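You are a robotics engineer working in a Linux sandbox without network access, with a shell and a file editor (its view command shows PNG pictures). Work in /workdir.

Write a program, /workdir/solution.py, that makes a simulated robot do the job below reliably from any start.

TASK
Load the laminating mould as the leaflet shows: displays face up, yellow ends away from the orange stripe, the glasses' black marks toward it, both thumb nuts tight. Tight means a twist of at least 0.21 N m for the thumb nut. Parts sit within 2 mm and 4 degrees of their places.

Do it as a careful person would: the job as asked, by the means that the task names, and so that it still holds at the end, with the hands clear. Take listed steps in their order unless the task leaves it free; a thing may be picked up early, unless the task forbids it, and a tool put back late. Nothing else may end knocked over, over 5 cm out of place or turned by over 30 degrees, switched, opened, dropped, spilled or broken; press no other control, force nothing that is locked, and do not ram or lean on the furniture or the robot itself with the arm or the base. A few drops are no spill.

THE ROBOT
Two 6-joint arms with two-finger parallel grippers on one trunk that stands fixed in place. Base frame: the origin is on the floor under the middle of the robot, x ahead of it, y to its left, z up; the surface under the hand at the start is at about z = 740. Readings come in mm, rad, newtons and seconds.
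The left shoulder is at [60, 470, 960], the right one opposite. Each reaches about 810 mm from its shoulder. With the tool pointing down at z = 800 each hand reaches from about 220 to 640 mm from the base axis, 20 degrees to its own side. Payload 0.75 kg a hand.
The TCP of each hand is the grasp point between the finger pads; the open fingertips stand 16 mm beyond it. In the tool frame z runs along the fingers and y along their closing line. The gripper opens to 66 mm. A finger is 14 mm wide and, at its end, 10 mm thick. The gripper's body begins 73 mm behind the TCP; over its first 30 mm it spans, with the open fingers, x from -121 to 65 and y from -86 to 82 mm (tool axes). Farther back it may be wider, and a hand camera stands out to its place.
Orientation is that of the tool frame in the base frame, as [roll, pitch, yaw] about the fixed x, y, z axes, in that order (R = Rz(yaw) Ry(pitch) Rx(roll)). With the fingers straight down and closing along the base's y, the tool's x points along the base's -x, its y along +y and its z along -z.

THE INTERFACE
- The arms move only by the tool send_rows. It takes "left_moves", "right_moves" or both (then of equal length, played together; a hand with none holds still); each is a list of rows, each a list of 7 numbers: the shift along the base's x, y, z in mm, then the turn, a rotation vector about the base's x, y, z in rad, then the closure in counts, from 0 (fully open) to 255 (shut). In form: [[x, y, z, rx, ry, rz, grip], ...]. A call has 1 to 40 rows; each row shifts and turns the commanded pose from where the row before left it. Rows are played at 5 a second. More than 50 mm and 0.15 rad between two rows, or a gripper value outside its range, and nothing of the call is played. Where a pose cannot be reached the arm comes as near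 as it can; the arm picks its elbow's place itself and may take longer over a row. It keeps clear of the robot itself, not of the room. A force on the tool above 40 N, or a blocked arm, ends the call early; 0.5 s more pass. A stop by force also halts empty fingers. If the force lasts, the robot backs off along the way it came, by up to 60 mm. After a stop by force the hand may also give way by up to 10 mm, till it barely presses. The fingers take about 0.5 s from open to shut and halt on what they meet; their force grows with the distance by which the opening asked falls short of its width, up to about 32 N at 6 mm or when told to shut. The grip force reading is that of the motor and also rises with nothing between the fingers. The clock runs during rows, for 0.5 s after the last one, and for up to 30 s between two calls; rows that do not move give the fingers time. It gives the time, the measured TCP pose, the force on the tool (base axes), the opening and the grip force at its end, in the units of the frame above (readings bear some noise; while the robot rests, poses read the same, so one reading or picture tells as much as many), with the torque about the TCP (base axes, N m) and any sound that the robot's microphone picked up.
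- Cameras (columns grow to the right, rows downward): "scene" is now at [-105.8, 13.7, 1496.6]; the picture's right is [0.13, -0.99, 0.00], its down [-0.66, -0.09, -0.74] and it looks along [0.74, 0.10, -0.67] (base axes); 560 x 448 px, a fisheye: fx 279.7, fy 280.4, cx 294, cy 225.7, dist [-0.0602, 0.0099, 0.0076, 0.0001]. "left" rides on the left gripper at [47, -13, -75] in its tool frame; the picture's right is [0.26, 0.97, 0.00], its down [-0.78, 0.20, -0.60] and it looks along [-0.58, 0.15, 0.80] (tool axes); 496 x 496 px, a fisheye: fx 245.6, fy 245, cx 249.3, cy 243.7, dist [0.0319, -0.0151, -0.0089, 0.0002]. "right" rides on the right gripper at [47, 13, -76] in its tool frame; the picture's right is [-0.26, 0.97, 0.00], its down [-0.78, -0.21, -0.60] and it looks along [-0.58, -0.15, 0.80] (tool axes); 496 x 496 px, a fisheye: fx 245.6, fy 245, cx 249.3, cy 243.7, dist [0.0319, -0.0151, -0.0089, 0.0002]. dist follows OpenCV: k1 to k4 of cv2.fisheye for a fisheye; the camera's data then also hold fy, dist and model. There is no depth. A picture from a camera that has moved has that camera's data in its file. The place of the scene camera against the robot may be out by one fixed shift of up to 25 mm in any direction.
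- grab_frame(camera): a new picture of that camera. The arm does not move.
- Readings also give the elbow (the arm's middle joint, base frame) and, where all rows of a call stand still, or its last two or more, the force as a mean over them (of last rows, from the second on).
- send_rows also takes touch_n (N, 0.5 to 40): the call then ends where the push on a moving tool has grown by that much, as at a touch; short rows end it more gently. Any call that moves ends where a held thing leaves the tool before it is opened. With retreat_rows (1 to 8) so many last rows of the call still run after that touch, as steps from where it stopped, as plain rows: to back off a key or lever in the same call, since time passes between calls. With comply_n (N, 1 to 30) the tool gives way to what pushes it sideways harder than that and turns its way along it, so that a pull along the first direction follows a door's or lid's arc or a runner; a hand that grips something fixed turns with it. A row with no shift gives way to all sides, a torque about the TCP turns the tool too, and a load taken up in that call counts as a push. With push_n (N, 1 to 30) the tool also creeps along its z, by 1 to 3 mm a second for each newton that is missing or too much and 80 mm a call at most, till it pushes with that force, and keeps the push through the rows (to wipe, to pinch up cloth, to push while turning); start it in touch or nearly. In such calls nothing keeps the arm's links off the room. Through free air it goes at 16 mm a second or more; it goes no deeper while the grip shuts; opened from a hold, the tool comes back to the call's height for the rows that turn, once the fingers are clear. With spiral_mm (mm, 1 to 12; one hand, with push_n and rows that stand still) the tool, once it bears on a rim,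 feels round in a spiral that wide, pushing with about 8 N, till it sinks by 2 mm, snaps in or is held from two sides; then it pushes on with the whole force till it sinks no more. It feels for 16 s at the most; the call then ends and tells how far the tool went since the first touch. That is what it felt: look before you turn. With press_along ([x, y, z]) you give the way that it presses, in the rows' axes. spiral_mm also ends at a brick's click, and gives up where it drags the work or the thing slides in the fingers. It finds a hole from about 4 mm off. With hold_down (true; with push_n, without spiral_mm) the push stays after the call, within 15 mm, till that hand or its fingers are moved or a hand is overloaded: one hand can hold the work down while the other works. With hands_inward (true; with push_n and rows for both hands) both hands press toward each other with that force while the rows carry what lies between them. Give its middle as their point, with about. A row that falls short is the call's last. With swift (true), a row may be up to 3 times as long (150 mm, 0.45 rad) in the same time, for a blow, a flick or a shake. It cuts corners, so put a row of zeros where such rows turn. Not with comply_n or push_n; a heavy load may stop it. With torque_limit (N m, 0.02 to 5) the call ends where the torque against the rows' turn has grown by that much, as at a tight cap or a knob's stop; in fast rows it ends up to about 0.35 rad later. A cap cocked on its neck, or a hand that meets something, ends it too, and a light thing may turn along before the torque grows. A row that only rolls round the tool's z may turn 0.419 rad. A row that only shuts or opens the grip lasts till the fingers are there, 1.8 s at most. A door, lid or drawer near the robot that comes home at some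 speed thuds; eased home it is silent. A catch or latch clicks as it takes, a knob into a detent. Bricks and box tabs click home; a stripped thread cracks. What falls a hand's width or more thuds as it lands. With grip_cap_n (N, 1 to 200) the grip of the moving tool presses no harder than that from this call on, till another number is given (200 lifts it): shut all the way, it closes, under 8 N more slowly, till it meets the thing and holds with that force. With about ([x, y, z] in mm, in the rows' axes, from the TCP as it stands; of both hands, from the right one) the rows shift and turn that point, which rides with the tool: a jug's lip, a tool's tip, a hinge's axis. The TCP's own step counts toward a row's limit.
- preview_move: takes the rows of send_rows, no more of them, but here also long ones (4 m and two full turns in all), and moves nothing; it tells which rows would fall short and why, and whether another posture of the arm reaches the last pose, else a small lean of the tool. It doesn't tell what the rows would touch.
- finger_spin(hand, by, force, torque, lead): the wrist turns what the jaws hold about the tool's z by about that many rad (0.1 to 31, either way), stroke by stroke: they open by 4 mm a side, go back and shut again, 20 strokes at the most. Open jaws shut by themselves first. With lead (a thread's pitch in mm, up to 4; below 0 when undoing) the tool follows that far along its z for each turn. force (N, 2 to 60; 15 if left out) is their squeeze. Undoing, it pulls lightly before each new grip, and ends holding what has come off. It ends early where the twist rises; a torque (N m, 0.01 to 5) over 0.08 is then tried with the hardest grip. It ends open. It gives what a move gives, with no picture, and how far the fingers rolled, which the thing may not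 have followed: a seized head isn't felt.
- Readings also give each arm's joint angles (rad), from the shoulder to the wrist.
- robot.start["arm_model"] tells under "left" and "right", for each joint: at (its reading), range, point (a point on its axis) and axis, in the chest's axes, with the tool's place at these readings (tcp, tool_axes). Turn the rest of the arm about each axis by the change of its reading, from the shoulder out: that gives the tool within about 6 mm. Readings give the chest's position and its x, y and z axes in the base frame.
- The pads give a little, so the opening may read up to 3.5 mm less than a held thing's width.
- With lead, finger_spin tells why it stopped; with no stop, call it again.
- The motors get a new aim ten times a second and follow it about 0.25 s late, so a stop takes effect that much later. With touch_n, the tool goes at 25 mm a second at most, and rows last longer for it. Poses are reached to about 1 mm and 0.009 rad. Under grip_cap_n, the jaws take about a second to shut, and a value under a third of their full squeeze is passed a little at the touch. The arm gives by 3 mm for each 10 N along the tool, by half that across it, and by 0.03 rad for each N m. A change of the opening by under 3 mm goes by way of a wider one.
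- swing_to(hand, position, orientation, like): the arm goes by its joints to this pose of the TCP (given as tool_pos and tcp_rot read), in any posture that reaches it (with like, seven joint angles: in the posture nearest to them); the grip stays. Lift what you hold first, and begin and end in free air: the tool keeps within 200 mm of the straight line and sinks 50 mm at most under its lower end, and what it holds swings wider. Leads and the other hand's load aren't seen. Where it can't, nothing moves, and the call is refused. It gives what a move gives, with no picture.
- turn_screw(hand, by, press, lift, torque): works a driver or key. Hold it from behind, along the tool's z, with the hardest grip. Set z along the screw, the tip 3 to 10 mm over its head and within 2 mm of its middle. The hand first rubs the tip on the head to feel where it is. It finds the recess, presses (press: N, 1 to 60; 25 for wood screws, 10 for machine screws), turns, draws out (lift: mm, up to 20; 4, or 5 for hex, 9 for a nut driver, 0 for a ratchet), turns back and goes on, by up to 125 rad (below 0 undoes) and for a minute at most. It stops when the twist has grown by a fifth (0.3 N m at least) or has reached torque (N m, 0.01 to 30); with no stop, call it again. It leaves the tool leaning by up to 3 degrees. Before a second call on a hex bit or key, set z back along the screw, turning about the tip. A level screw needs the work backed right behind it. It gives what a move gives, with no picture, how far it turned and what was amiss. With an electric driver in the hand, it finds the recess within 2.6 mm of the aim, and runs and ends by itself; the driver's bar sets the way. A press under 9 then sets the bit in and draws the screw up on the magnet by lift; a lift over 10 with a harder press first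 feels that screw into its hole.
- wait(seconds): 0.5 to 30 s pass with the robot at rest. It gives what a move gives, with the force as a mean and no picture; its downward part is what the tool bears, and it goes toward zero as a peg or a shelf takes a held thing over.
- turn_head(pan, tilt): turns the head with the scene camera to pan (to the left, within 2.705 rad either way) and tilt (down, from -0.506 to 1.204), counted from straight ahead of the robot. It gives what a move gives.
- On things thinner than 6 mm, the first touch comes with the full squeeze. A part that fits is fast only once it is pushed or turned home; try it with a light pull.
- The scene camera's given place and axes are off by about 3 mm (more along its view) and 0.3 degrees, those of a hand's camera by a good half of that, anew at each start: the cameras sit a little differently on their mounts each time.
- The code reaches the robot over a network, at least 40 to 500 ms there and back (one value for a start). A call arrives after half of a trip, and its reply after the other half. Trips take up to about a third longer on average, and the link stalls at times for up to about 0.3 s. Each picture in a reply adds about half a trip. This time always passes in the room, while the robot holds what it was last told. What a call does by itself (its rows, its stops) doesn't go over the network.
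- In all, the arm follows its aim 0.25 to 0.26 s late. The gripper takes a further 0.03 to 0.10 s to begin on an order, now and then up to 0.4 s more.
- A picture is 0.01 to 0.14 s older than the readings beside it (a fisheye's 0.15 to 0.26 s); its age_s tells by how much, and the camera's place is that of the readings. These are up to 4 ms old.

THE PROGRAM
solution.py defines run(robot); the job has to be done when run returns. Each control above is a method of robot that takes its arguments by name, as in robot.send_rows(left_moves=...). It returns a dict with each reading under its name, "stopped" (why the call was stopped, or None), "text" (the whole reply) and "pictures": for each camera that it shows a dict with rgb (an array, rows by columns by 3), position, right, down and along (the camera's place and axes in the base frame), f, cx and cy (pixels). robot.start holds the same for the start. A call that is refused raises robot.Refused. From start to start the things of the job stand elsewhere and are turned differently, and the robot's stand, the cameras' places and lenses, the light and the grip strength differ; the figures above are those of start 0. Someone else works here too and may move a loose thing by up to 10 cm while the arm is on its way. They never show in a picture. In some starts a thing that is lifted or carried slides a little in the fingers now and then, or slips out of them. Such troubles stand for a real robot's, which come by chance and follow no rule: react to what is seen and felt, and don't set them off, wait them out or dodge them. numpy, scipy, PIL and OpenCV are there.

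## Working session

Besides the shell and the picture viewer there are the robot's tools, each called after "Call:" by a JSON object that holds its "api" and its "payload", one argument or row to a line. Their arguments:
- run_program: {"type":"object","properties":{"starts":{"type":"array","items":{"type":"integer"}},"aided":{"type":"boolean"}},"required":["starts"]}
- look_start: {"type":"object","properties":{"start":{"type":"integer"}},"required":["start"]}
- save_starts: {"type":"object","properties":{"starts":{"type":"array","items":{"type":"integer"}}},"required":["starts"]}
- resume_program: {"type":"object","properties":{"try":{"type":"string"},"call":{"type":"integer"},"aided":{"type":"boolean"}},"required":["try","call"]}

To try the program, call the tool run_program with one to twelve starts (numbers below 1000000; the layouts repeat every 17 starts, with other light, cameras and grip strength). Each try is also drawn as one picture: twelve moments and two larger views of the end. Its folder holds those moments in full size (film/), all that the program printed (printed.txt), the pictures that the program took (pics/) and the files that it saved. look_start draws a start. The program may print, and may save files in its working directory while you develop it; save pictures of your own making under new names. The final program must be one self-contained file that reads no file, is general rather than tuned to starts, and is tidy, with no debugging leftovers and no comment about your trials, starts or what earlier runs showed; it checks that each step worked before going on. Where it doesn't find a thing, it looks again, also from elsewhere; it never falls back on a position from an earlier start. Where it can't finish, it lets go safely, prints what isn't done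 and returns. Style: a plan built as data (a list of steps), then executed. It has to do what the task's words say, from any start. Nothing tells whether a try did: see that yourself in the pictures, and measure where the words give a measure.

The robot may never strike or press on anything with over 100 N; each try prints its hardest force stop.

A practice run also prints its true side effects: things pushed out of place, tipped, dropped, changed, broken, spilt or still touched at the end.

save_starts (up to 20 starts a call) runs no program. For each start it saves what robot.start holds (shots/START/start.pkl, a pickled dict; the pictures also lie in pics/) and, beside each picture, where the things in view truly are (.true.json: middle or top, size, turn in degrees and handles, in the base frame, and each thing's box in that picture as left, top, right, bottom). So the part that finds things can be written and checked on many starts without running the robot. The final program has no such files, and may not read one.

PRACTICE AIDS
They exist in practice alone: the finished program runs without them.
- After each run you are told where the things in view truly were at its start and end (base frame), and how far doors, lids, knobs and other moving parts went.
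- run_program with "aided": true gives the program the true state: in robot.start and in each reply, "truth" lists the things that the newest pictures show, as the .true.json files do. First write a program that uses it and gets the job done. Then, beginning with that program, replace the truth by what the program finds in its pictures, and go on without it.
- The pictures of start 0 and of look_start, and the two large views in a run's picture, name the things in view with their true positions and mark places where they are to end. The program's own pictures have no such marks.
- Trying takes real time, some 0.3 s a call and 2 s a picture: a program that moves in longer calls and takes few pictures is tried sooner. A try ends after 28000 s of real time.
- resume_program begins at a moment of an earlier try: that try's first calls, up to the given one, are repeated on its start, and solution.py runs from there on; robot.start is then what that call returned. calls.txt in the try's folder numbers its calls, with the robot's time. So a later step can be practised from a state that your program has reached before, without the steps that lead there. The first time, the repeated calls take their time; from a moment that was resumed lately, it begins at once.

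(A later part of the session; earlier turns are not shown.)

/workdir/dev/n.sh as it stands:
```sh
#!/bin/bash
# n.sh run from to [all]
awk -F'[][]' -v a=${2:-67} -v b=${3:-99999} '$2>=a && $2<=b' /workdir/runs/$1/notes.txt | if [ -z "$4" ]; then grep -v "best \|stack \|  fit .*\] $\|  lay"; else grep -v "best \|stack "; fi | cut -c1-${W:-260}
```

Call:
{"api": "run_program", "payload": {
  "starts": [17,19,20,21,22,23,24,25],
  "aided": true
}}

```text
start 17: the program ran to its end; ended at 2120 s after 836 calls; force stops 0; side effects: none; picture: runs/020_start17/film.png
truly, at the start (base frame, mm): laminating mould middle [376.0, -47.0, 766.0], turned -79.0 degrees; end guide middle [288.0, -279.0, 751.0], turned -94.0 degrees; end guide middle [416.0, -260.0, 751.0], turned -114.0 degrees; end guide middle [576.0, -377.0, 751.0], turned -120.0 degrees; end guide middle [499.0, -323.0, 751.0], turned -90.0 degrees; silicone pad middle [604.0, 303.0, 751.0], turned -115.0 degrees; silicone pad middle [612.0, 212.0, 752.0], turned -115.0 degrees; bare display middle [563.0, 95.0, 752.0], turned -92.0 degrees; bare display middle [581.0, -25.0, 752.0], turned -74.0 degrees; cover glass middle [651.0, -118.0, 747.0], turned 155.0 degrees; cover glass middle [600.0, -134.0, 753.0], turned 36.0 degrees; press plate middle [400.0, 230.0, 759.0], turned 80.0 degrees; thumb nut middle [424.0, -377.0, 748.0], turned 51.0 degrees; thumb nut middle [559.0, -283.0, 748.0], turned -41.0 degrees; sheet rest middle [563.0, 50.0, 745.0], turned -90.0 degrees; zoom camera middle [505.0, -465.0, 744.0], turned -90.0 degrees
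truly, at the end (base frame, mm): laminating mould middle [378.0, -47.0, 766.0], turned -80.0 degrees; end guide middle [324.0, -105.0, 765.0], turned 101.0 degrees; end guide middle [307.0, -11.0, 765.0], turned 101.0 degrees; end guide middle [432.0, 12.0, 765.0], turned -80.0 degrees; end guide middle [449.0, -82.0, 765.0], turned -80.0 degrees; cover glass middle [387.0, -93.0, 771.0], turned -80.0 degrees; press plate middle [378.0, -47.0, 790.0], turned -80.0 degrees; thumb nut middle [396.0, -149.0, 797.0], turned -50.0 degrees; thumb nut middle [359.0, 56.0, 798.0], turned 139.0 degrees; battery cell middle [345.0, -570.0, 743.0], turned -90.0 degrees; battery cell middle [345.0, -505.0, 743.0], turned -84.0 degrees; main board middle [435.0, -505.0, 743.0], turned -90.0 degrees; copper shield lid middle [585.0, -642.0, 753.0], turned -90.0 degrees; parts rest middle [585.0, -700.0, 745.0], turned -90.0 degrees
Stopped: a thumb nut is not to be found. Not done: set a thumb nut on each stud; tighten both thumb nuts

start 19: the program ran to its end; ended at 1474 s after 516 calls; force stops 0; side effects: none; picture: runs/020_start19/film.png
truly, at the start (base frame, mm): laminating mould middle [364.0, 21.0, 766.0], turned -93.0 degrees; end guide middle [422.0, -205.0, 751.0], turned -1.0 degrees; end guide middle [317.0, -197.0, 751.0], turned 159.0 degrees; end guide middle [563.0, -282.0, 751.0], turned 143.0 degrees; end guide middle [392.0, -288.0, 751.0], turned -147.0 degrees; silicone pad middle [526.0, 388.0, 753.0], turned 87.0 degrees; silicone pad middle [648.0, 302.0, 749.0], turned 153.0 degrees; bare display middle [525.0, 31.0, 752.0], turned 165.0 degrees; bare display middle [615.0, 4.0, 752.0], turned -36.0 degrees; cover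 glass middle [545.0, 285.0, 752.0], turned -77.0 degrees; cover glass middle [590.0, -83.0, 752.0], turned 88.0 degrees; press plate middle [328.0, 329.0, 759.0], turned -92.0 degrees; thumb nut middle [481.0, -153.0, 748.0], turned 51.0 degrees; thumb nut middle [621.0, -151.0, 748.0], turned 45.0 degrees; battery cell middle [345.0, -405.0, 743.0], turned -84.0 degrees; zoom camera middle [505.0, -365.0, 744.0], turned -90.0 degrees
truly, at the end (base frame, mm): laminating mould middle [363.0, 22.0, 766.0], turned -93.0 degrees; end guide middle [424.0, -29.0, 765.0], turned -93.0 degrees; end guide middle [297.0, -23.0, 765.0], turned 87.0 degrees; end guide middle [428.0, 67.0, 765.0], turned -93.0 degrees; end guide middle [301.0, 73.0, 765.0], turned 87.0 degrees; press plate middle [362.0, 22.0, 790.0], turned -93.0 degrees; thumb nut middle [358.0, -82.0, 789.0], turned -99.0 degrees; thumb nut middle [367.0, 126.0, 789.0], turned -47.0 degrees; battery cell middle [345.0, -470.0, 743.0], turned -90.0 degrees; earpiece middle [425.0, -470.0, 743.0], turned -96.0 degrees; battery cell middle [345.0, -405.0, 743.0], turned -84.0 degrees; main board middle [435.0, -405.0, 743.0], turned -90.0 degrees; wide camera middle [505.0, -415.0, 744.0], turned -90.0 degrees; parts rest middle [585.0, -600.0, 745.0], turned -90.0 degrees; zoom camera middle [505.0, -365.0, 744.0], turned -90.0 degrees

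start 20: the program ran to its end; ended at 468 s after 195 calls; force stops 0; side effects: none; picture: runs/020_start20/film.png
truly, at the start (base frame, mm): laminating mould middle [357.0, 159.0, 766.0], turned -85.0 degrees; end guide middle [335.0, -58.0, 751.0], turned 91.0 degrees; end guide middle [353.0, -213.0, 751.0], turned 153.0 degrees; end guide middle [503.0, -117.0, 751.0], turned 151.0 degrees; end guide middle [658.0, -86.0, 751.0], turned -125.0 degrees; silicone pad middle [555.0, 492.0, 750.0], turned 63.0 degrees; silicone pad middle [633.0, 364.0, 750.0], turned -112.0 degrees; bare display middle [557.0, 87.0, 754.0], turned -77.0 degrees; bare display middle [623.0, 244.0, 750.0], turned 121.0 degrees; cover glass middle [618.0, 196.0, 752.0], turned 171.0 degrees; cover glass middle [563.0, 108.0, 752.0], turned -26.0 degrees; press plate middle [375.0, 438.0, 759.0], turned -75.0 degrees; thumb nut middle [489.0, -213.0, 748.0], turned -97.0 degrees; thumb nut middle [435.0, -46.0, 748.0], turned -46.0 degrees; sheet rest middle [557.0, 234.0, 745.0], turned -90.0 degrees; battery cell middle [345.0, -305.0, 743.0], turned -84.0 degrees
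truly, at the end (base frame, mm): laminating mould middle [357.0, 159.0, 766.0], turned -85.0 degrees; end guide middle [290.0, 202.0, 765.0], turned 95.0 degrees; end guide middle [297.0, 106.0, 765.0], turned 94.0 degrees; end guide middle [416.0, 212.0, 765.0], turned -85.0 degrees; end guide middle [653.0, 4.0, 751.0], turned -124.0 degrees; silicone pad middle [555.0, 492.0, 750.0], turned 63.0 degrees; silicone pad middle [633.0, 364.0, 750.0], turned -112.0 degrees; bare display middle [557.0, 87.0, 754.0], turned -77.0 degrees; bare display middle [623.0, 244.0, 750.0], turned 121.0 degrees; cover glass middle [618.0, 196.0, 752.0], turned 171.0 degrees; cover glass middle [563.0, 108.0, 752.0], turned -26.0 degrees; press plate middle [375.0, 438.0, 759.0], turned -75.0 degrees; thumb nut middle [489.0, -213.0, 748.0], turned -97.0 degrees; thumb nut middle [435.0, -46.0, 748.0], turned -46.0 degrees; battery cell middle [345.0, -370.0, 743.0], turned -90.0 degrees; earpiece middle [425.0, -370.0, 743.0], turned -96.0 degrees
Stopped: no hand gets at the end guide. Not done: set the end guides on their pins, arms inward; lay a pad in each bay; lay the displays on the pads, yellow ends away from the stripe; lay the glasses on the displays, black marks toward the stripe; set the press plate over the studs; set a thumb nut on each stud; tighten both thumb nuts

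start 21: the program ran to its end; ended at 2093 s after 765 calls; force stops 0; side effects: none; picture: runs/020_start21/film.png
truly, at the start (base frame, mm): laminating mould middle [364.0, 34.0, 766.0], turned -86.0 degrees; end guide middle [326.0, -245.0, 751.0], turned 162.0 degrees; end guide middle [442.0, -170.0, 751.0], turned 74.0 degrees; end guide middle [405.0, -305.0, 751.0], turned 179.0 degrees; end guide middle [520.0, -191.0, 751.0], turned 100.0 degrees; silicone pad middle [513.0, 130.0, 753.0], turned 6.0 degrees; silicone pad middle [640.0, 289.0, 749.0], turned 23.0 degrees; bare display middle [566.0, 238.0, 752.0], turned 64.0 degrees; bare display middle [593.0, 58.0, 752.0], turned 143.0 degrees; cover glass middle [617.0, 267.0, 756.0], turned 43.0 degrees; cover glass middle [585.0, -21.0, 753.0], turned 65.0 degrees; press plate middle [341.0, 335.0, 759.0], turned -94.0 degrees; thumb nut middle [629.0, -264.0, 748.0], turned 134.0 degrees; thumb nut middle [608.0, -153.0, 748.0], turned -178.0 degrees; sheet rest middle [555.0, 173.0, 745.0], turned -93.0 degrees; battery cell middle [345.0, -405.0, 743.0], turned -84.0 degrees
truly, at the end (base frame, mm): laminating mould middle [360.0, 32.0, 766.0], turned -88.0 degrees; end guide middle [295.0, 78.0, 765.0], turned 92.0 degrees; end guide middle [422.0, 82.0, 765.0], turned -88.0 degrees; end guide middle [298.0, -18.0, 765.0], turned 92.0 degrees; end guide middle [425.0, -14.0, 765.0], turned -88.0 degrees; press plate middle [359.0, 33.0, 790.0], turned 92.0 degrees; thumb nut middle [363.0, -72.0, 789.0], turned 171.0 degrees; thumb nut middle [357.0, 136.0, 789.0], turned 76.0 degrees; battery cell middle [345.0, -470.0, 743.0], turned -90.0 degrees; earpiece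 middle [425.0, -470.0, 743.0], turned -96.0 degrees; battery cell middle [345.0, -405.0, 743.0], turned -84.0 degrees; main board middle [435.0, -405.0, 743.0], turned -90.0 degrees; wide camera middle [505.0, -415.0, 744.0], turned -90.0 degrees; parts rest middle [585.0, -600.0, 745.0], turned -90.0 degrees; zoom camera middle [505.0, -365.0, 744.0], turned -90.0 degrees

start 22: the program ran to its end; ended at 502 s after 226 calls; force stops 0; side effects: none; picture: runs/020_start22/film.png
truly, at the start (base frame, mm): laminating mould middle [374.0, -105.0, 766.0], turned -99.0 degrees; end guide middle [332.0, -345.0, 751.0], turned -169.0 degrees; end guide middle [322.0, -416.0, 751.0], turned -3.0 degrees; end guide middle [464.0, -419.0, 751.0], turned 93.0 degrees; end guide middle [492.0, -323.0, 751.0], turned 149.0 degrees; silicone pad middle [595.0, 247.0, 752.0], turned -83.0 degrees; silicone pad middle [605.0, 161.0, 752.0], turned -95.0 degrees; bare display middle [605.0, -216.0, 752.0], turned 79.0 degrees; bare display middle [562.0, -97.0, 754.0], turned -179.0 degrees; cover glass middle [625.0, -156.0, 755.0], turned 35.0 degrees; cover glass middle [627.0, -115.0, 752.0], turned 55.0 degrees; press plate middle [423.0, 167.0, 759.0], turned -94.0 degrees; thumb nut middle [316.0, -285.0, 748.0], turned 136.0 degrees; thumb nut middle [619.0, -320.0, 748.0], turned -135.0 degrees; zoom camera middle [505.0, -465.0, 744.0], turned -90.0 degrees; main board middle [435.0, -505.0, 743.0], turned -90.0 degrees
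truly, at the end (base frame, mm): laminating mould middle [374.0, -105.0, 766.0], turned -99.0 degrees; end guide middle [304.0, -142.0, 765.0], turned 81.0 degrees; end guide middle [319.0, -47.0, 765.0], turned 81.0 degrees; end guide middle [429.0, -163.0, 765.0], turned -99.0 degrees; end guide middle [445.0, -68.0, 765.0], turned -99.0 degrees; silicone pad middle [590.0, 104.0, 753.0], turned -24.0 degrees; silicone pad middle [382.0, -58.0, 766.0], turned -99.0 degrees; bare display middle [605.0, -216.0, 752.0], turned 79.0 degrees; bare display middle [562.0, -97.0, 754.0], turned -178.0 degrees; cover glass middle [625.0, -156.0, 755.0], turned 35.0 degrees; cover glass middle [627.0, -115.0, 752.0], turned 55.0 degrees; press plate middle [423.0, 167.0, 759.0], turned -94.0 degrees; thumb nut middle [316.0, -285.0, 748.0], turned 136.0 degrees; thumb nut middle [619.0, -320.0, 748.0], turned -135.0 degrees; battery cell middle [345.0, -570.0, 743.0], turned -90.0 degrees; battery cell middle [345.0, -505.0, 743.0], turned -84.0 degrees
Stopped: no hand gets at the pad. Not done: lay a pad in each bay; lay the displays on the pads, yellow ends away from the stripe; lay the glasses on the displays, black marks toward the stripe; set the press plate over the studs; set a thumb nut on each stud; tighten both thumb nuts

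start 23: the program ran to its end; ended at 1945 s after 764 calls; force stops 0; side effects: none; picture: runs/020_start23/film.png
truly, at the start (base frame, mm): laminating mould middle [361.0, -8.0, 766.0], turned -90.0 degrees; end guide middle [298.0, -225.0, 751.0], turned -55.0 degrees; end guide middle [396.0, -185.0, 751.0], turned 171.0 degrees; end guide middle [415.0, -303.0, 751.0], turned -118.0 degrees; end guide middle [307.0, -341.0, 751.0], turned -43.0 degrees; silicone pad middle [621.0, 365.0, 750.0], turned 119.0 degrees; silicone pad middle [591.0, 70.0, 753.0], turned 60.0 degrees; bare display middle [663.0, 138.0, 741.0], turned -164.0 degrees; bare display middle [574.0, -8.0, 752.0], turned -139.0 degrees; cover glass middle [555.0, 157.0, 752.0], turned -86.0 degrees; cover glass middle [652.0, -72.0, 743.0], turned 9.0 degrees; press plate middle [409.0, 281.0, 759.0], turned -88.0 degrees; thumb nut middle [541.0, -365.0, 748.0], turned -166.0 degrees; thumb nut middle [524.0, -238.0, 748.0], turned 104.0 degrees; battery cell middle [345.0, -455.0, 743.0], turned -84.0 degrees; main board middle [435.0, -455.0, 743.0], turned -90.0 degrees
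truly, at the end (base frame, mm): laminating mould middle [361.0, -8.0, 766.0], turned -90.0 degrees; end guide middle [298.0, -56.0, 765.0], turned 90.0 degrees; end guide middle [424.0, 41.0, 765.0], turned -90.0 degrees; end guide middle [425.0, -55.0, 765.0], turned -89.0 degrees; end guide middle [297.0, 40.0, 765.0], turned 91.0 degrees; bare display middle [362.0, -56.0, 769.0], turned -90.0 degrees; bare display middle [360.0, 41.0, 769.0], turned -89.0 degrees; cover glass middle [361.0, 41.0, 771.0], turned -89.0 degrees; cover glass middle [360.0, -61.0, 774.0], turned -85.0 degrees; press plate middle [409.0, 281.0, 759.0], turned -88.0 degrees; thumb nut middle [541.0, -365.0, 748.0], turned -166.0 degrees; thumb nut middle [524.0, -238.0, 748.0], turned 104.0 degrees; battery cell middle [345.0, -520.0, 743.0], turned -90.0 degrees; battery cell middle [345.0, -455.0, 743.0], turned -84.0 degrees; earpiece middle [425.0, -520.0, 743.0], turned -96.0 degrees; main board middle [435.0, -455.0, 743.0], turned -90.0 degrees
Stopped: a glass is not to be found. Not done: lay the glasses on the displays, black marks toward the stripe; set the press plate over the studs; set a thumb nut on each stud; tighten both thumb nuts

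start 24: the program ran to its end; ended at 1463 s after 616 calls; force stops 0; side effects: none; picture: runs/020_start24/film.png
truly, at the start (base frame, mm): laminating mould middle [390.0, 7.0, 766.0], turned -91.0 degrees; end guide middle [293.0, -204.0, 751.0], turned -85.0 degrees; end guide middle [702.0, -166.0, 751.0], turned -172.0 degrees; end guide middle [474.0, -275.0, 751.0], turned 1.0 degrees; end guide middle [368.0, -305.0, 751.0], turned 111.0 degrees; silicone pad middle [568.0, 398.0, 749.0], turned 124.0 degrees; silicone pad middle [592.0, 298.0, 753.0], turned -169.0 degrees; bare display middle [667.0, 109.0, 741.0], turned 179.0 degrees; bare display middle [564.0, 9.0, 754.0], turned -21.0 degrees; cover glass middle [547.0, 283.0, 754.0], turned -134.0 degrees; cover glass middle [544.0, -39.0, 752.0], turned 0.0 degrees; press plate middle [342.0, 270.0, 759.0], turned -84.0 degrees; thumb nut middle [590.0, -235.0, 748.0], turned -46.0 degrees; thumb nut middle [528.0, -223.0, 748.0], turned -90.0 degrees; battery cell middle [345.0, -405.0, 743.0], turned -84.0 degrees; zoom camera middle [505.0, -365.0, 744.0], turned -90.0 degrees
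truly, at the end (base frame, mm): laminating mould middle [389.0, 6.0, 766.0], turned -91.0 degrees; end guide middle [325.0, -41.0, 765.0], turned 89.0 degrees; end guide middle [453.0, 53.0, 765.0], turned -91.0 degrees; end guide middle [452.0, -42.0, 765.0], turned -91.0 degrees; end guide middle [326.0, 55.0, 765.0], turned 89.0 degrees; press plate middle [390.0, 5.0, 790.0], turned 89.0 degrees; thumb nut middle [390.0, 110.0, 789.0], turned 169.0 degrees; thumb nut middle [388.0, -98.0, 789.0], turned 175.0 degrees; battery cell middle [345.0, -470.0, 743.0], turned -90.0 degrees; earpiece middle [425.0, -470.0, 743.0], turned -96.0 degrees; battery cell middle [345.0, -405.0, 743.0], turned -84.0 degrees; main board middle [435.0, -405.0, 743.0], turned -90.0 degrees; wide camera middle [505.0, -415.0, 744.0], turned -90.0 degrees; parts rest middle [585.0, -600.0, 745.0], turned -90.0 degrees; zoom camera middle [505.0, -365.0, 744.0], turned -90.0 degrees

start 25: the program ran to its end; ended at 1106 s after 478 calls; force stops 4, the hardest at 40 N; side effects: none; picture: runs/020_start25/film.png
truly, at the start (base frame, mm): laminating mould middle [364.0, -91.0, 766.0], turned -87.0 degrees; end guide middle [635.0, -284.0, 751.0], turned 168.0 degrees; end guide middle [408.0, -378.0, 751.0], turned -141.0 degrees; end guide middle [444.0, -287.0, 751.0], turned -87.0 degrees; end guide middle [738.0, -338.0, 751.0], turned 15.0 degrees; silicone pad middle [617.0, 314.0, 749.0], turned -95.0 degrees; silicone pad middle [590.0, 220.0, 752.0], turned 101.0 degrees; bare display middle [668.0, 122.0, 741.0], turned 12.0 degrees; bare display middle [609.0, -127.0, 749.0], turned 117.0 degrees; cover glass middle [520.0, 172.0, 752.0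], turned 121.0 degrees; cover glass middle [543.0, 57.0, 752.0], turned 93.0 degrees; press plate middle [356.0, 222.0, 759.0], turned 84.0 degrees; thumb nut middle [517.0, -276.0, 748.0], turned 90.0 degrees; thumb nut middle [378.0, -282.0, 748.0], turned 67.0 degrees; sheet rest middle [556.0, 55.0, 745.0], turned -90.0 degrees; zoom camera middle [505.0, -465.0, 744.0], turned -90.0 degrees
truly, at the end (base frame, mm): laminating mould middle [364.0, -91.0, 766.0], turned -87.0 degrees; end guide middle [424.0, -41.0, 765.0], turned -87.0 degrees; end guide middle [303.0, -142.0, 765.0], turned 93.0 degrees; end guide middle [430.0, -136.0, 765.0], turned -87.0 degrees; end guide middle [298.0, -47.0, 765.0], turned 93.0 degrees; bare display middle [361.0, -44.0, 769.0], turned -87.0 degrees; bare display middle [366.0, -139.0, 769.0], turned -87.0 degrees; cover glass middle [361.0, -43.0, 771.0], turned -87.0 degrees; cover glass middle [366.0, -139.0, 771.0], turned -87.0 degrees; press plate middle [546.0, -113.0, 770.0], turned 97.0 degrees; thumb nut middle [517.0, -276.0, 748.0], turned 90.0 degrees; thumb nut middle [378.0, -282.0, 748.0], turned 67.0 degrees; battery cell middle [345.0, -570.0, 743.0], turned -90.0 degrees; battery cell middle [345.0, -505.0, 743.0], turned -84.0 degrees; main board middle [435.0, -505.0, 743.0], turned -90.0 degrees; copper shield lid middle [585.0, -642.0, 753.0], turned -90.0 degrees
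Stopped: the mould is not where it should be. Not done: set the press plate over the studs; set a thumb nut on each stud; tighten both thumb nuts
```

```bash
cd /workdir; for s in 17 19 20 21 22 23 24 25; do echo "== $s"; grep -h "TROUBLE\|END\|!!" runs/020_start$s/notes.txt | cut -c1-130 | grep -v "torque grew"; done
```

```text
== 17
[70] TROUBLE the end guide is not where it should be
[238] TROUBLE the fingers missed the display
[304] TROUBLE the display is not seated
[424] TROUBLE the thumb nut is not seated
[459] !! send_rows stopped in row 3 (right hand): it sank and bears again, or is held from two sides; the commanded pose is now th
[464] TROUBLE the thumb nut is not seated
[502] !! send_rows stopped in row 3 (left hand): it sank and bears again, or is held from two sides; the commanded pose is now the
[549] !! send_rows stopped in row 3 (left hand): it sank and bears again, or is held from two sides; the commanded pose is now the
[555] !! send_rows stopped in row 3 (left hand): it sank and bears again, or is held from two sides; the commanded pose is now the
[561] !! send_rows stopped in row 3 (left hand): it sank and bears again, or is held from two sides; the commanded pose is now the
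[570] TROUBLE the thumb nut did not go in
[581] TROUBLE the thumb nut is not seated
[603] TROUBLE the thumb nut is not seated
[619] !! send_rows stopped in row 3 (left hand): it sank and bears again, or is held from two sides; the commanded pose is now the
[624] TROUBLE the thumb nut is not seated
[640] !! send_rows stopped in row 3 (left hand): it sank and bears again, or is held from two sides; the commanded pose is now the
[644] !! send_rows stopped in row 6 (left hand): the held thing left the tool; the commanded pose is now the measured one []
[644] TROUBLE the thumb nut is not where it should be
[692] TROUBLE a thumb nut is not to be found
[739] TROUBLE a thumb nut is not to be found
[787] TROUBLE a thumb nut is not to be found
[834] TROUBLE a thumb nut is not to be found
[836] END cpu 189.25
== 19
[256] TROUBLE the fingers missed the glass
[264] TROUBLE the fingers missed the glass
[516] END cpu 106.40
== 20
[157] TROUBLE the end guide is not where it should be
[166] TROUBLE no hand gets at the end guide
[169] TROUBLE no hand gets at the end guide
[172] TROUBLE no hand gets at the end guide
[175] TROUBLE no hand gets at the end guide
[178] TROUBLE no hand gets at the end guide
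[181] TROUBLE no hand gets at the end guide
[184] TROUBLE no hand gets at the end guide
[187] TROUBLE no hand gets at the end guide
[190] TROUBLE no hand gets at the end guide
[193] TROUBLE no hand gets at the end guide
[195] END cpu 67.61
== 21
[110] TROUBLE the end guide is not where it should be
[189] !! send_rows stopped in row 1 (left hand): the held thing left the tool; the commanded pose is now the measured one []
[191] TROUBLE the fingers missed the glass
[390] TROUBLE the press plate is not seated
[452] !! send_rows stopped in row 3 (right hand): it sank and bears again, or is held from two sides; the commanded pose is now th
[459] !! send_rows stopped in row 3 (right hand): it sank and bears again, or is held from two sides; the commanded pose is now th
[473] !! send_rows stopped in row 3 (right hand): it sank and bears again, or is held from two sides; the commanded pose is now th
[479] !! send_rows stopped in row 3 (right hand): it sank and bears again, or is held from two sides; the commanded pose is now th
[485] !! send_rows stopped in row 3 (right hand): it sank and bears again, or is held from two sides; the commanded pose is now th
[488] TROUBLE the thumb nut did not go in
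[501] !! send_rows stopped in row 3 (right hand): it sank and bears again, or is held from two sides; the commanded pose is now th
[514] !! send_rows stopped in row 3 (right hand): it sank and bears again, or is held from two sides; the commanded pose is now th
[519] TROUBLE the thumb nut is not seated
[535] !! send_rows stopped in row 3 (right hand): it sank and bears again, or is held from two sides; the commanded pose is now th
[546] TROUBLE the thumb nut is not seated
[570] !! send_rows stopped in row 3 (right hand): it sank and bears again, or is held from two sides; the commanded pose is now th
[765] END cpu 164.16
== 22
[75] TROUBLE the hand does not get to the end guide
[184] !! send_rows stopped in row 17 (left hand): the held thing left the tool; the commanded pose is now the measured one []
[184] TROUBLE the pad is not where it should be
[197] TROUBLE no hand gets at the pad
[200] TROUBLE no hand gets at the pad
[203] TROUBLE no hand gets at the pad
[206] TROUBLE no hand gets at the pad
[209] TROUBLE no hand gets at the pad
[212] TROUBLE no hand gets at the pad
[215] TROUBLE no hand gets at the pad
[218] TROUBLE no hand gets at the pad
[221] TROUBLE no hand gets at the pad
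[224] TROUBLE no hand gets at the pad
[226] END cpu 81.43
== 23
[110] TROUBLE the end guide is not where it should be
[158] TROUBLE the end guide is not seated
[189] !! send_rows stopped in row 21 (left hand): the held thing left the tool; the commanded pose is now the measured one []
[189] TROUBLE the pad is not where it should be
[255] TROUBLE the display is not seated
[296] TROUBLE the display did not go in
[332] TROUBLE the display is not seen in the hand
[341] TROUBLE the display is not seen in the hand
[343] TROUBLE the display is not seen in the hand
[345] TROUBLE the display is not where it should be
[390] TROUBLE no hand gets at the glass
[423] !! send_rows stopped in row 4 (right hand): the held thing left the tool; the commanded pose is now the measured one []
[423] TROUBLE the glass is not where it should be
[471] TROUBLE a glass is not to be found
[517] TROUBLE a glass is not to be found
[562] TROUBLE a glass is not to be found
[575] TROUBLE no hand gets at the glass
[582] TROUBLE the glass is not where it should be
[626] TROUBLE a glass is not to be found
[672] TROUBLE a glass is not to be found
[718] TROUBLE a glass is not to be found
[762] TROUBLE a glass is not to be found
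[764] END cpu 219.39
== 24
[125] TROUBLE the end guide is not seated
[252] TROUBLE the display is not seated
[343] TROUBLE the press plate is not where it should be
[404] !! send_rows stopped in row 1 (right hand): the held thing left the tool; the commanded pose is now the measured one []
[407] TROUBLE the fingers missed the thumb nut
[444] !! send_rows None ["left hand out of reach, approached as far as the arm can: row 1 (row 1: the arm can't take that pose fro
[446] TROUBLE the thumb nut is not seated
[616] END cpu 149.04
== 25
[199] TROUBLE the pad is not seated
[345] !! send_rows stopped in row 1 (left hand): the force on the tool passed its limit at 40 N (the readings are from after the s
[347] TROUBLE the fingers missed the press plate
[361] TROUBLE the mould is not where it should be
[362] !! send_rows stopped in row 6 (left hand): the force on the tool passed its limit at 40 N (the readings are from after the s
[363] !! send_rows stopped in row 7 (left hand): the force on the tool passed its limit at 40 N (the readings are from after the s
[363] TROUBLE the left arm does not get through
[367] TROUBLE the mould is not where it should be
[368] !! send_rows stopped in row 7 (left hand): the force on the tool passed its limit at 40 N (the readings are from after the s
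[428] TROUBLE the press plate did not go in
[432] TROUBLE the mould is not where it should be
[440] TROUBLE the mould is not where it should be
[448] TROUBLE the mould is not where it should be
[456] TROUBLE the mould is not where it should be
[464] TROUBLE the mould is not where it should be
[472] TROUBLE the mould is not where it should be
[478] END cpu 126.79
```

```bash
cd /workdir && cat dev/tr.py dev/cmp.py dev/v2.py; W=200 dev/n.sh 020_start20 130 200 | tail -42
```

```text
"""tr.py run lo hi name: truth in mould frame by call"""
import pickle,sys,numpy as np
np.set_printoptions(precision=1,suppress=True,linewidth=200)
L=pickle.load(open(f'../runs/{sys.argv[1]}/log.pkl','rb')); last=None
for i in range(int(sys.argv[2]),min(int(sys.argv[3])+1,len(L))):
    n,kw,r=L[i]
    tr=r.get('truth') or []
    s=[(t['name'].split()[-1],t['centre'],t['yaw'],t['tilt'],t['foot_top_z'][0]) for t in tr if any(a in t['name'] for a in sys.argv[4:])]
    h=[k[:-6] for k in kw if k.endswith('_moves')] or [kw.get('hand')]
    x='' if not h[0] else ' gap %.1f F%s'%(r[h[0]+'_finger_gap'],r[h[0]+'_ft_force'])
    print(i,n[:6],x,r.get('stopped') or '',s if str(s)!=last and n=='grab_frame' else '')
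    if n=='grab_frame': last=str(s)
"""cmp.py run lo hi kind: believed against true pose of the thing of that kind nearest the camera"""
import pickle,sys
from lib import *
exec(open('aid.py').read().split('def P(')[0])
np.set_printoptions(precision=1,suppress=True,linewidth=200)
L=pickle.load(open(f'../runs/{sys.argv[1].replace("_","_start")}/log.pkl','rb'))
for i in range(int(sys.argv[2]),min(int(sys.argv[3])+1,len(L))):
    n,kw,r=L[i]
    if 'things' not in r: continue
    k=[k for k in KIND.values() if sys.argv[4] in k.name][0]
    T=min((T for nm,T in r['things'] if nm==k.name),key=lambda T:norm(T[:3,3]-apply(r['cam'],[0,0,90])))
    c=apply(T,k.shape.centre); tr=[t for t in r['truth'] if KIND.get(t['name']) is k]
    if tr:
        t=min(tr,key=lambda t:norm(c-t['centre']))
        print(i,'est',c,'err',c-t['centre'],'yaw err %.1f'%np.degrees(wrap(2*(yaw_of(T)-np.radians(t['yaw'])))/2),'tilt est %.1f true %d'%(np.degrees(tilt_of(T)),t['tilt']),'foot',t['foot_top_z'][0]-740)
"""v2.py run:call[,call..] ... [raw] [big] [z=x0,y0,size]: pictures with believed things"""
from ba import *
import sys
KN={k.name:k for k in (MOULD,REST,GUIDE,PLATE,NUT,PAD,DISPLAY,GLASS)}
a=sys.argv[1:]; ims=[]; lab=[]; z=[tuple(map(int,x[2:].split(','))) for x in a if x.startswith('z=')]
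x0,y0,size=z[0] if z else (48,40,400); s=470/size*(2 if 'big' in a else 1)
for spec in [x for x in a if ':' in x]:
    run,calls=spec.split(':'); L=pickle.load(open(f'../runs/{run.replace("_","_start")}/log.pkl','rb')); cs=[]
    for x in calls.split(','):
        lo,hi=map(int,x.split('-')) if '-' in x else (int(x),int(x))
        cs+=[i for i in range(lo,min(hi+1,len(L))) if L[i][0]=='grab_frame']
    for i in cs:
        n,kw,r=L[i]; v=View(r['pictures'][kw['camera']])
        im=cv2.resize(v.rgb,None,fx=s,fy=s,interpolation=cv2.INTER_CUBIC)
        for j,(k,T) in enumerate(r.get('things',[]) if 'raw' not in a else []):
            T=inv(r['cam'])@T; S=KN[k].shape; P=apply(T,S.points[S.visible(inv(T)[:3,3])])
            for u in (v.project(P[P[:,2]>5])+0.5)*s-0.5: cv2.circle(im,(int(round(u[0])),int(round(u[1]))),0,((255,0,255),(0,255,0),(0,200,255))[min(j,1+j%2)],-1)
        ims.append(im[int(y0*s):int((y0+size)*s),int(x0*s):int((x0+size)*s)]); lab.append(f'{run}:{i}')
sheet(ims,min(len(ims),2 if 'big' in a else 4),'a',labels=lab)
[131] settled 2.18
[132] down [ 1.09 -0.44  1.63  0.37  0.12 -0.11] [-2.2, 4.1, -0.6]
[133] closed 13.50 18.70 [ 0.46  0.8   1.64  0.02 -0.06 -0.11]
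[135] in hand 13.50 [ 0.47  0.01  1.9  -0.54 -0.14  0.04] 0.00
[135] MOVE gui(334,-14,27.4)LH 0.0/0.2 p0,0,6 =(423,211,14)
[139] settled 0.51
[141] off [-1.51 -1.49  1.63 -0.67  0.39  0.04] 2.15 1.13 1.96
[141] lowered 10 [-1.1, 0.4, 4.4]
[143] settled 0.38
[145] off [ 0.38  0.44 -0.7  -0.04 -0.14 -0.17] 0.70 -0.81 -0.61
[145] lowered 10 [0.5, -1.4, 0.9]
[149] off [-0.36 -1.35  0.96 -4.86  0.58  0.04] 1.49 -1.17 1.90
[149] MOVE gui(664,-92,-0.1)R 1.4/3.5 l-0.74 s17 p5,0,12 =(431,115,14)
[152]   fit end guide share 0.00 sup 2 cost 0.72 [ 0.4  -0.11  0.73 -0.03 -0.09 -0.  ] BAD
[152]   fit end guide share 0.03 sup 25 cost 7.29 [ 3.48 -4.62  2.41  8.5  -0.88 -9.38] BAD
[154]   fit end guide share 0.00 sup 2 cost 0.17 [-0.23 -0.61  0.03 -1.83  0.13 -0.9 ] BAD
[154]   fit end guide share 0.03 sup 22 cost 6.20 [ 4.69 16.4   1.39 -0.45  0.64  4.95] BAD
[157]   fit end guide share 0.02 sup 19 cost 6.38 [ 4.49 16.99 -0.68 -3.15  1.04  1.49] BAD
[157]   fit end guide share 0.14 sup 116 cost 28.50 [22.79 38.77 -0.87 -6.04  9.09  3.73] BAD
[157] TROUBLE the end guide is not where it should be
[163]   fit mould share 0.45 sup 75 cost 3.24 [ 2.01  1.51 -0.28  0.01 -0.03 -0.01] BAD
[163] MOVE None
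[166] TROUBLE no hand gets at the end guide
[166] MOVE None
[169] TROUBLE no hand gets at the end guide
[169] MOVE None
[172] TROUBLE no hand gets at the end guide
[172] MOVE None
[175] TROUBLE no hand gets at the end guide
[175] MOVE None
[178] TROUBLE no hand gets at the end guide
[178] MOVE None
[181] TROUBLE no hand gets at the end guide
[181] MOVE None
[184] TROUBLE no hand gets at the end guide
[184] MOVE None
[187] TROUBLE no hand gets at the end guide
[187] MOVE None
[190] TROUBLE no hand gets at the end guide
[190] MOVE None
[193] TROUBLE no hand gets at the end guide
[195] END cpu 67.61
```

```bash
cd /workdir && W=150 dev/n.sh 020_start17 396 470 | grep -v "^\[[0-9]*\] settled"; cd dev; python cmp.py 020_17 405 470 nut
```

```text
[400] off [-1.06 -0.83  2.64  0.01  0.23 -0.25] 1.88 2.15 3.13
[400] lowered 1 [-4.3, 7.2, -4.0]
[404] off [-0.54  0.38 -0.03  0.07 -0.04 -0.22] 1.14 -0.18 0.13
[404] MOVE nut(415,-378,-0.4)R 0.0/0.2 p0,0,6 =(389,-151,49)
[407] MOVE nut(416,-378,-0.5)R* 0.0/0.2 p0,0,6 =(389,-151,49)
[412] down [ 0.12  0.24  0.12 -0.14 -0.08  0.16] [-1.5, 1.0, 0.0]
[413] closed 28.20 12.50 [ 0.65 -0.09  0.12 -0.05  0.07 -0.03]
[415] in hand 28.20 [ 0.37  1.48 -0.92 -0.02 -0.95 -0.32] 0.00
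[415] MOVE nut(416,-378,23.6)RH 0.0/0.2 r0.02 p0,-1,6 =(389,-151,49)
[421] off [-0.19  0.46  0.64  0.3  -0.03 -0.09] 0.51 0.56 0.72
[421] lowered 0 [0.5, 1.1, 1.5]
[424]   fit mould share 0.85 sup 269 cost 56.92 [ 0.78 -0.84 -3.75 -0.53  0.35 -0.01] BAD
[424] off [-0.    1.72 -2.68  2.67 -0.44  0.01] 1.72 -3.37 -2.00
[424] TROUBLE the thumb nut is not seated
[424] MOVE nut(391,-151,46.6)R 0.0/0.0 p0,0,6 =(389,-151,49)
[426] MOVE nut(390,-151,47.6)R* 0.0/0.0 p0,0,6 =(389,-151,49)
[432] down [ 0.27 -0.34 -0.17  0.13  0.05  0.04] [-0.4, -0.2, -0.5]
[433] closed 29.30 12.90 [ 0.35  0.85 -0.18 -0.21  0.07  0.04]
[435] in hand 29.30 [-0.03 -0.24 -1.48 -0.66 -0.42  0.14] 0.00
[435] MOVE nut(388,-152,71.0)RH 0.0/0.0 r-0.01 p0,0,7 =(389,-151,49)
[440] off [-0.81 -0.12 -1.26 -0.46  0.1   0.09] 0.83 -1.38 -1.15
[440] lowered 0 [0.7, 1.1, 2.9]
[443] off [-1.06 -0.2  -1.87 -0.63  1.42  0.01] 1.08 -2.23 -1.50
[443] MOVE nut(551,-286,-0.2)R 0.0/2.2 p0,0,6 >(313,-36,40)
[445] MOVE nut(551,-285,-0.2)R* 0.0/2.2 p0,0,6 >(354,-6,41)
[450] down [ 1.25 -0.46 -1.5   0.28  0.27  0.22] [1.6, 0.1, -0.6]
[451] closed 28.70 13.00 [ 1.16 -0.21 -1.5   0.21  0.24  0.13]
[453] in hand 28.70 [-2.43  1.41 -2.81 -0.03  1.44  0.  ] 0.00
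[453] MOVE nut(551,-285,22.2)RH 0.0/0.8 l0.02 r-0.01 p2,-1,8 =(350,52,49)
[459] !! send_rows stopped in row 3 (right hand): it sank and bears again, or is held from two sides; the commanded pose is now the measured one []
[459] spiral stopped in row 3 (right hand): it sank and bears again, or is held from two sides; the commanded pose is now the measured one [3.8, 5.8, 
[460] complied [4.1, 6.7, 2.6]
[461] off [ 0.2  -0.34 -1.34 -0.05  1.9   0.14] 0.53 -1.83 -0.86
[461] lowered 0 [4.1, 6.7, 2.6]
[464]   fit thumb nut share 0.91 sup 162 cost 46.43 [ -4.22  -2.24 -13.26  -0.31   2.35   7.15] BAD
[464]   fit press plate share 0.13 sup 93 cost 4.28 [-0.39  0.67  0.73  0.04  0.32  0.11] BAD
[464]   fit mould share 0.12 sup 42 cost 35.93 [ 2.17 -1.   -5.63  0.07 -0.35 -0.19] BAD
[464]   fit mould share 0.22 sup 85 cost 1.03 [ 0.02 -0.08  0.01  0.   -0.02  0.22] BAD
[464] off [  2.31   1.05 -14.11   0.46   6.32  -0.03] 3.12 -15.76 -12.52
[464] TROUBLE the thumb nut is not seated
[464] MOVE nut(348,47,35.0)L 1.6/1.6 p0,0,6 =(347,45,49)
[467]   fit thumb nut share 0.19 sup 51 cost 22.29 [ 3.11  0.62  2.86 -1.98  0.08 -0.02] BAD
[467] MOVE nut(352,55,46.0)L* 0.0/0.0 p0,0,6 =(347,45,49)
[469]   fit thumb nut share 0.61 sup 226 cost 55.09 [-0.73 -1.37  4.45 -0.7   3.73  0.29] BAD
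[469] MOVE nut(351,52,50.0)L 0.0/0.0 p0,0,6 =(347,45,49)
407 est [ 416.5 -378.4  747.5] err [-7.5 -1.4 -0.5] yaw err -29.2 tilt est 0.0 true 0 foot 0.0
409 est [ 416.2 -378.6  747.5] err [-7.8 -1.6 -0.5] yaw err -29.6 tilt est 0.0 true 0 foot 0.0
415 est [ 416.5 -378.1  771.6] err [-8.5 -2.1 -1.4] yaw err -30.0 tilt est 0.9 true 0 foot 25.0
417 est [ 389.9 -152.3  808.5] err [-6.1 -2.3 -1.5] yaw err -30.2 tilt est 0.6 true 0 foot 62.0
421 est [ 389.9 -151.5  797.9] err [-6.1 -2.5 -1.1] yaw err -29.4 tilt est 0.3 true 1 foot 51.0
424 est [ 390.9 -151.5  794.6] err [-5.1 -2.5 -2.4] yaw err -29.2 tilt est 2.7 true 0 foot 49.0
426 est [ 390.1 -151.2  795.6] err [-5.9 -2.2 -1.4] yaw err -29.7 tilt est 0.8 true 0 foot 49.0
428 est [ 389.8 -151.2  796. ] err [-6.2 -2.2 -1. ] yaw err -29.6 tilt est 0.2 true 0 foot 49.0
435 est [ 388.6 -152.5  819. ] err [-6.4 -1.5 -0. ] yaw err -29.4 tilt est 0.9 true 0 foot 71.0
437 est [ 390.6 -151.4  809. ] err [-7.4 -2.4 -0. ] yaw err -30.2 tilt est 0.2 true 1 foot 61.0
440 est [ 389.3 -151.   796. ] err [-6.7 -2.  -1. ] yaw err -29.2 tilt est 0.4 true 0 foot 49.0
443 est [ 389.3 -150.9  795.4] err [-6.7 -1.9 -1.6] yaw err -30.0 tilt est 1.5 true 0 foot 49.0
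445 est [ 551.5 -285.7  747.8] err [-7.5 -2.7 -0.2] yaw err 63.7 tilt est 0.0 true 0 foot 0.0
447 est [ 551.5 -285.9  747.7] err [-7.5 -2.9 -0.3] yaw err 62.0 tilt est 0.0 true 0 foot 0.0
453 est [ 551.2 -285.3  770.2] err [-8.8 -3.3 -2.8] yaw err 60.9 tilt est 1.0 true 0 foot 24.0
455 est [350.4  51.2 801.5] err [-5.6 -1.8 -1.5] yaw err 60.7 tilt est 1.4 true 1 foot 55.0
461 est [351.4  52.7 795.7] err [-5.6 -2.3 -2.3] yaw err 51.9 tilt est 1.9 true 0 foot 50.0
464 est [348.9  48.4 782.9] err [ -8.1  -6.6 -15.1] yaw err 59.1 tilt est 6.3 true 0 foot 50.0
467 est [352.1  54.4 794. ] err [-4.9 -0.6 -4. ] yaw err 59.7 tilt est 7.5 true 0 foot 50.0
469 est [352.1  52.9 798. ] err [-4.9 -2.1 -0. ] yaw err 59.3 tilt est 1.9 true 0 foot 50.0
```

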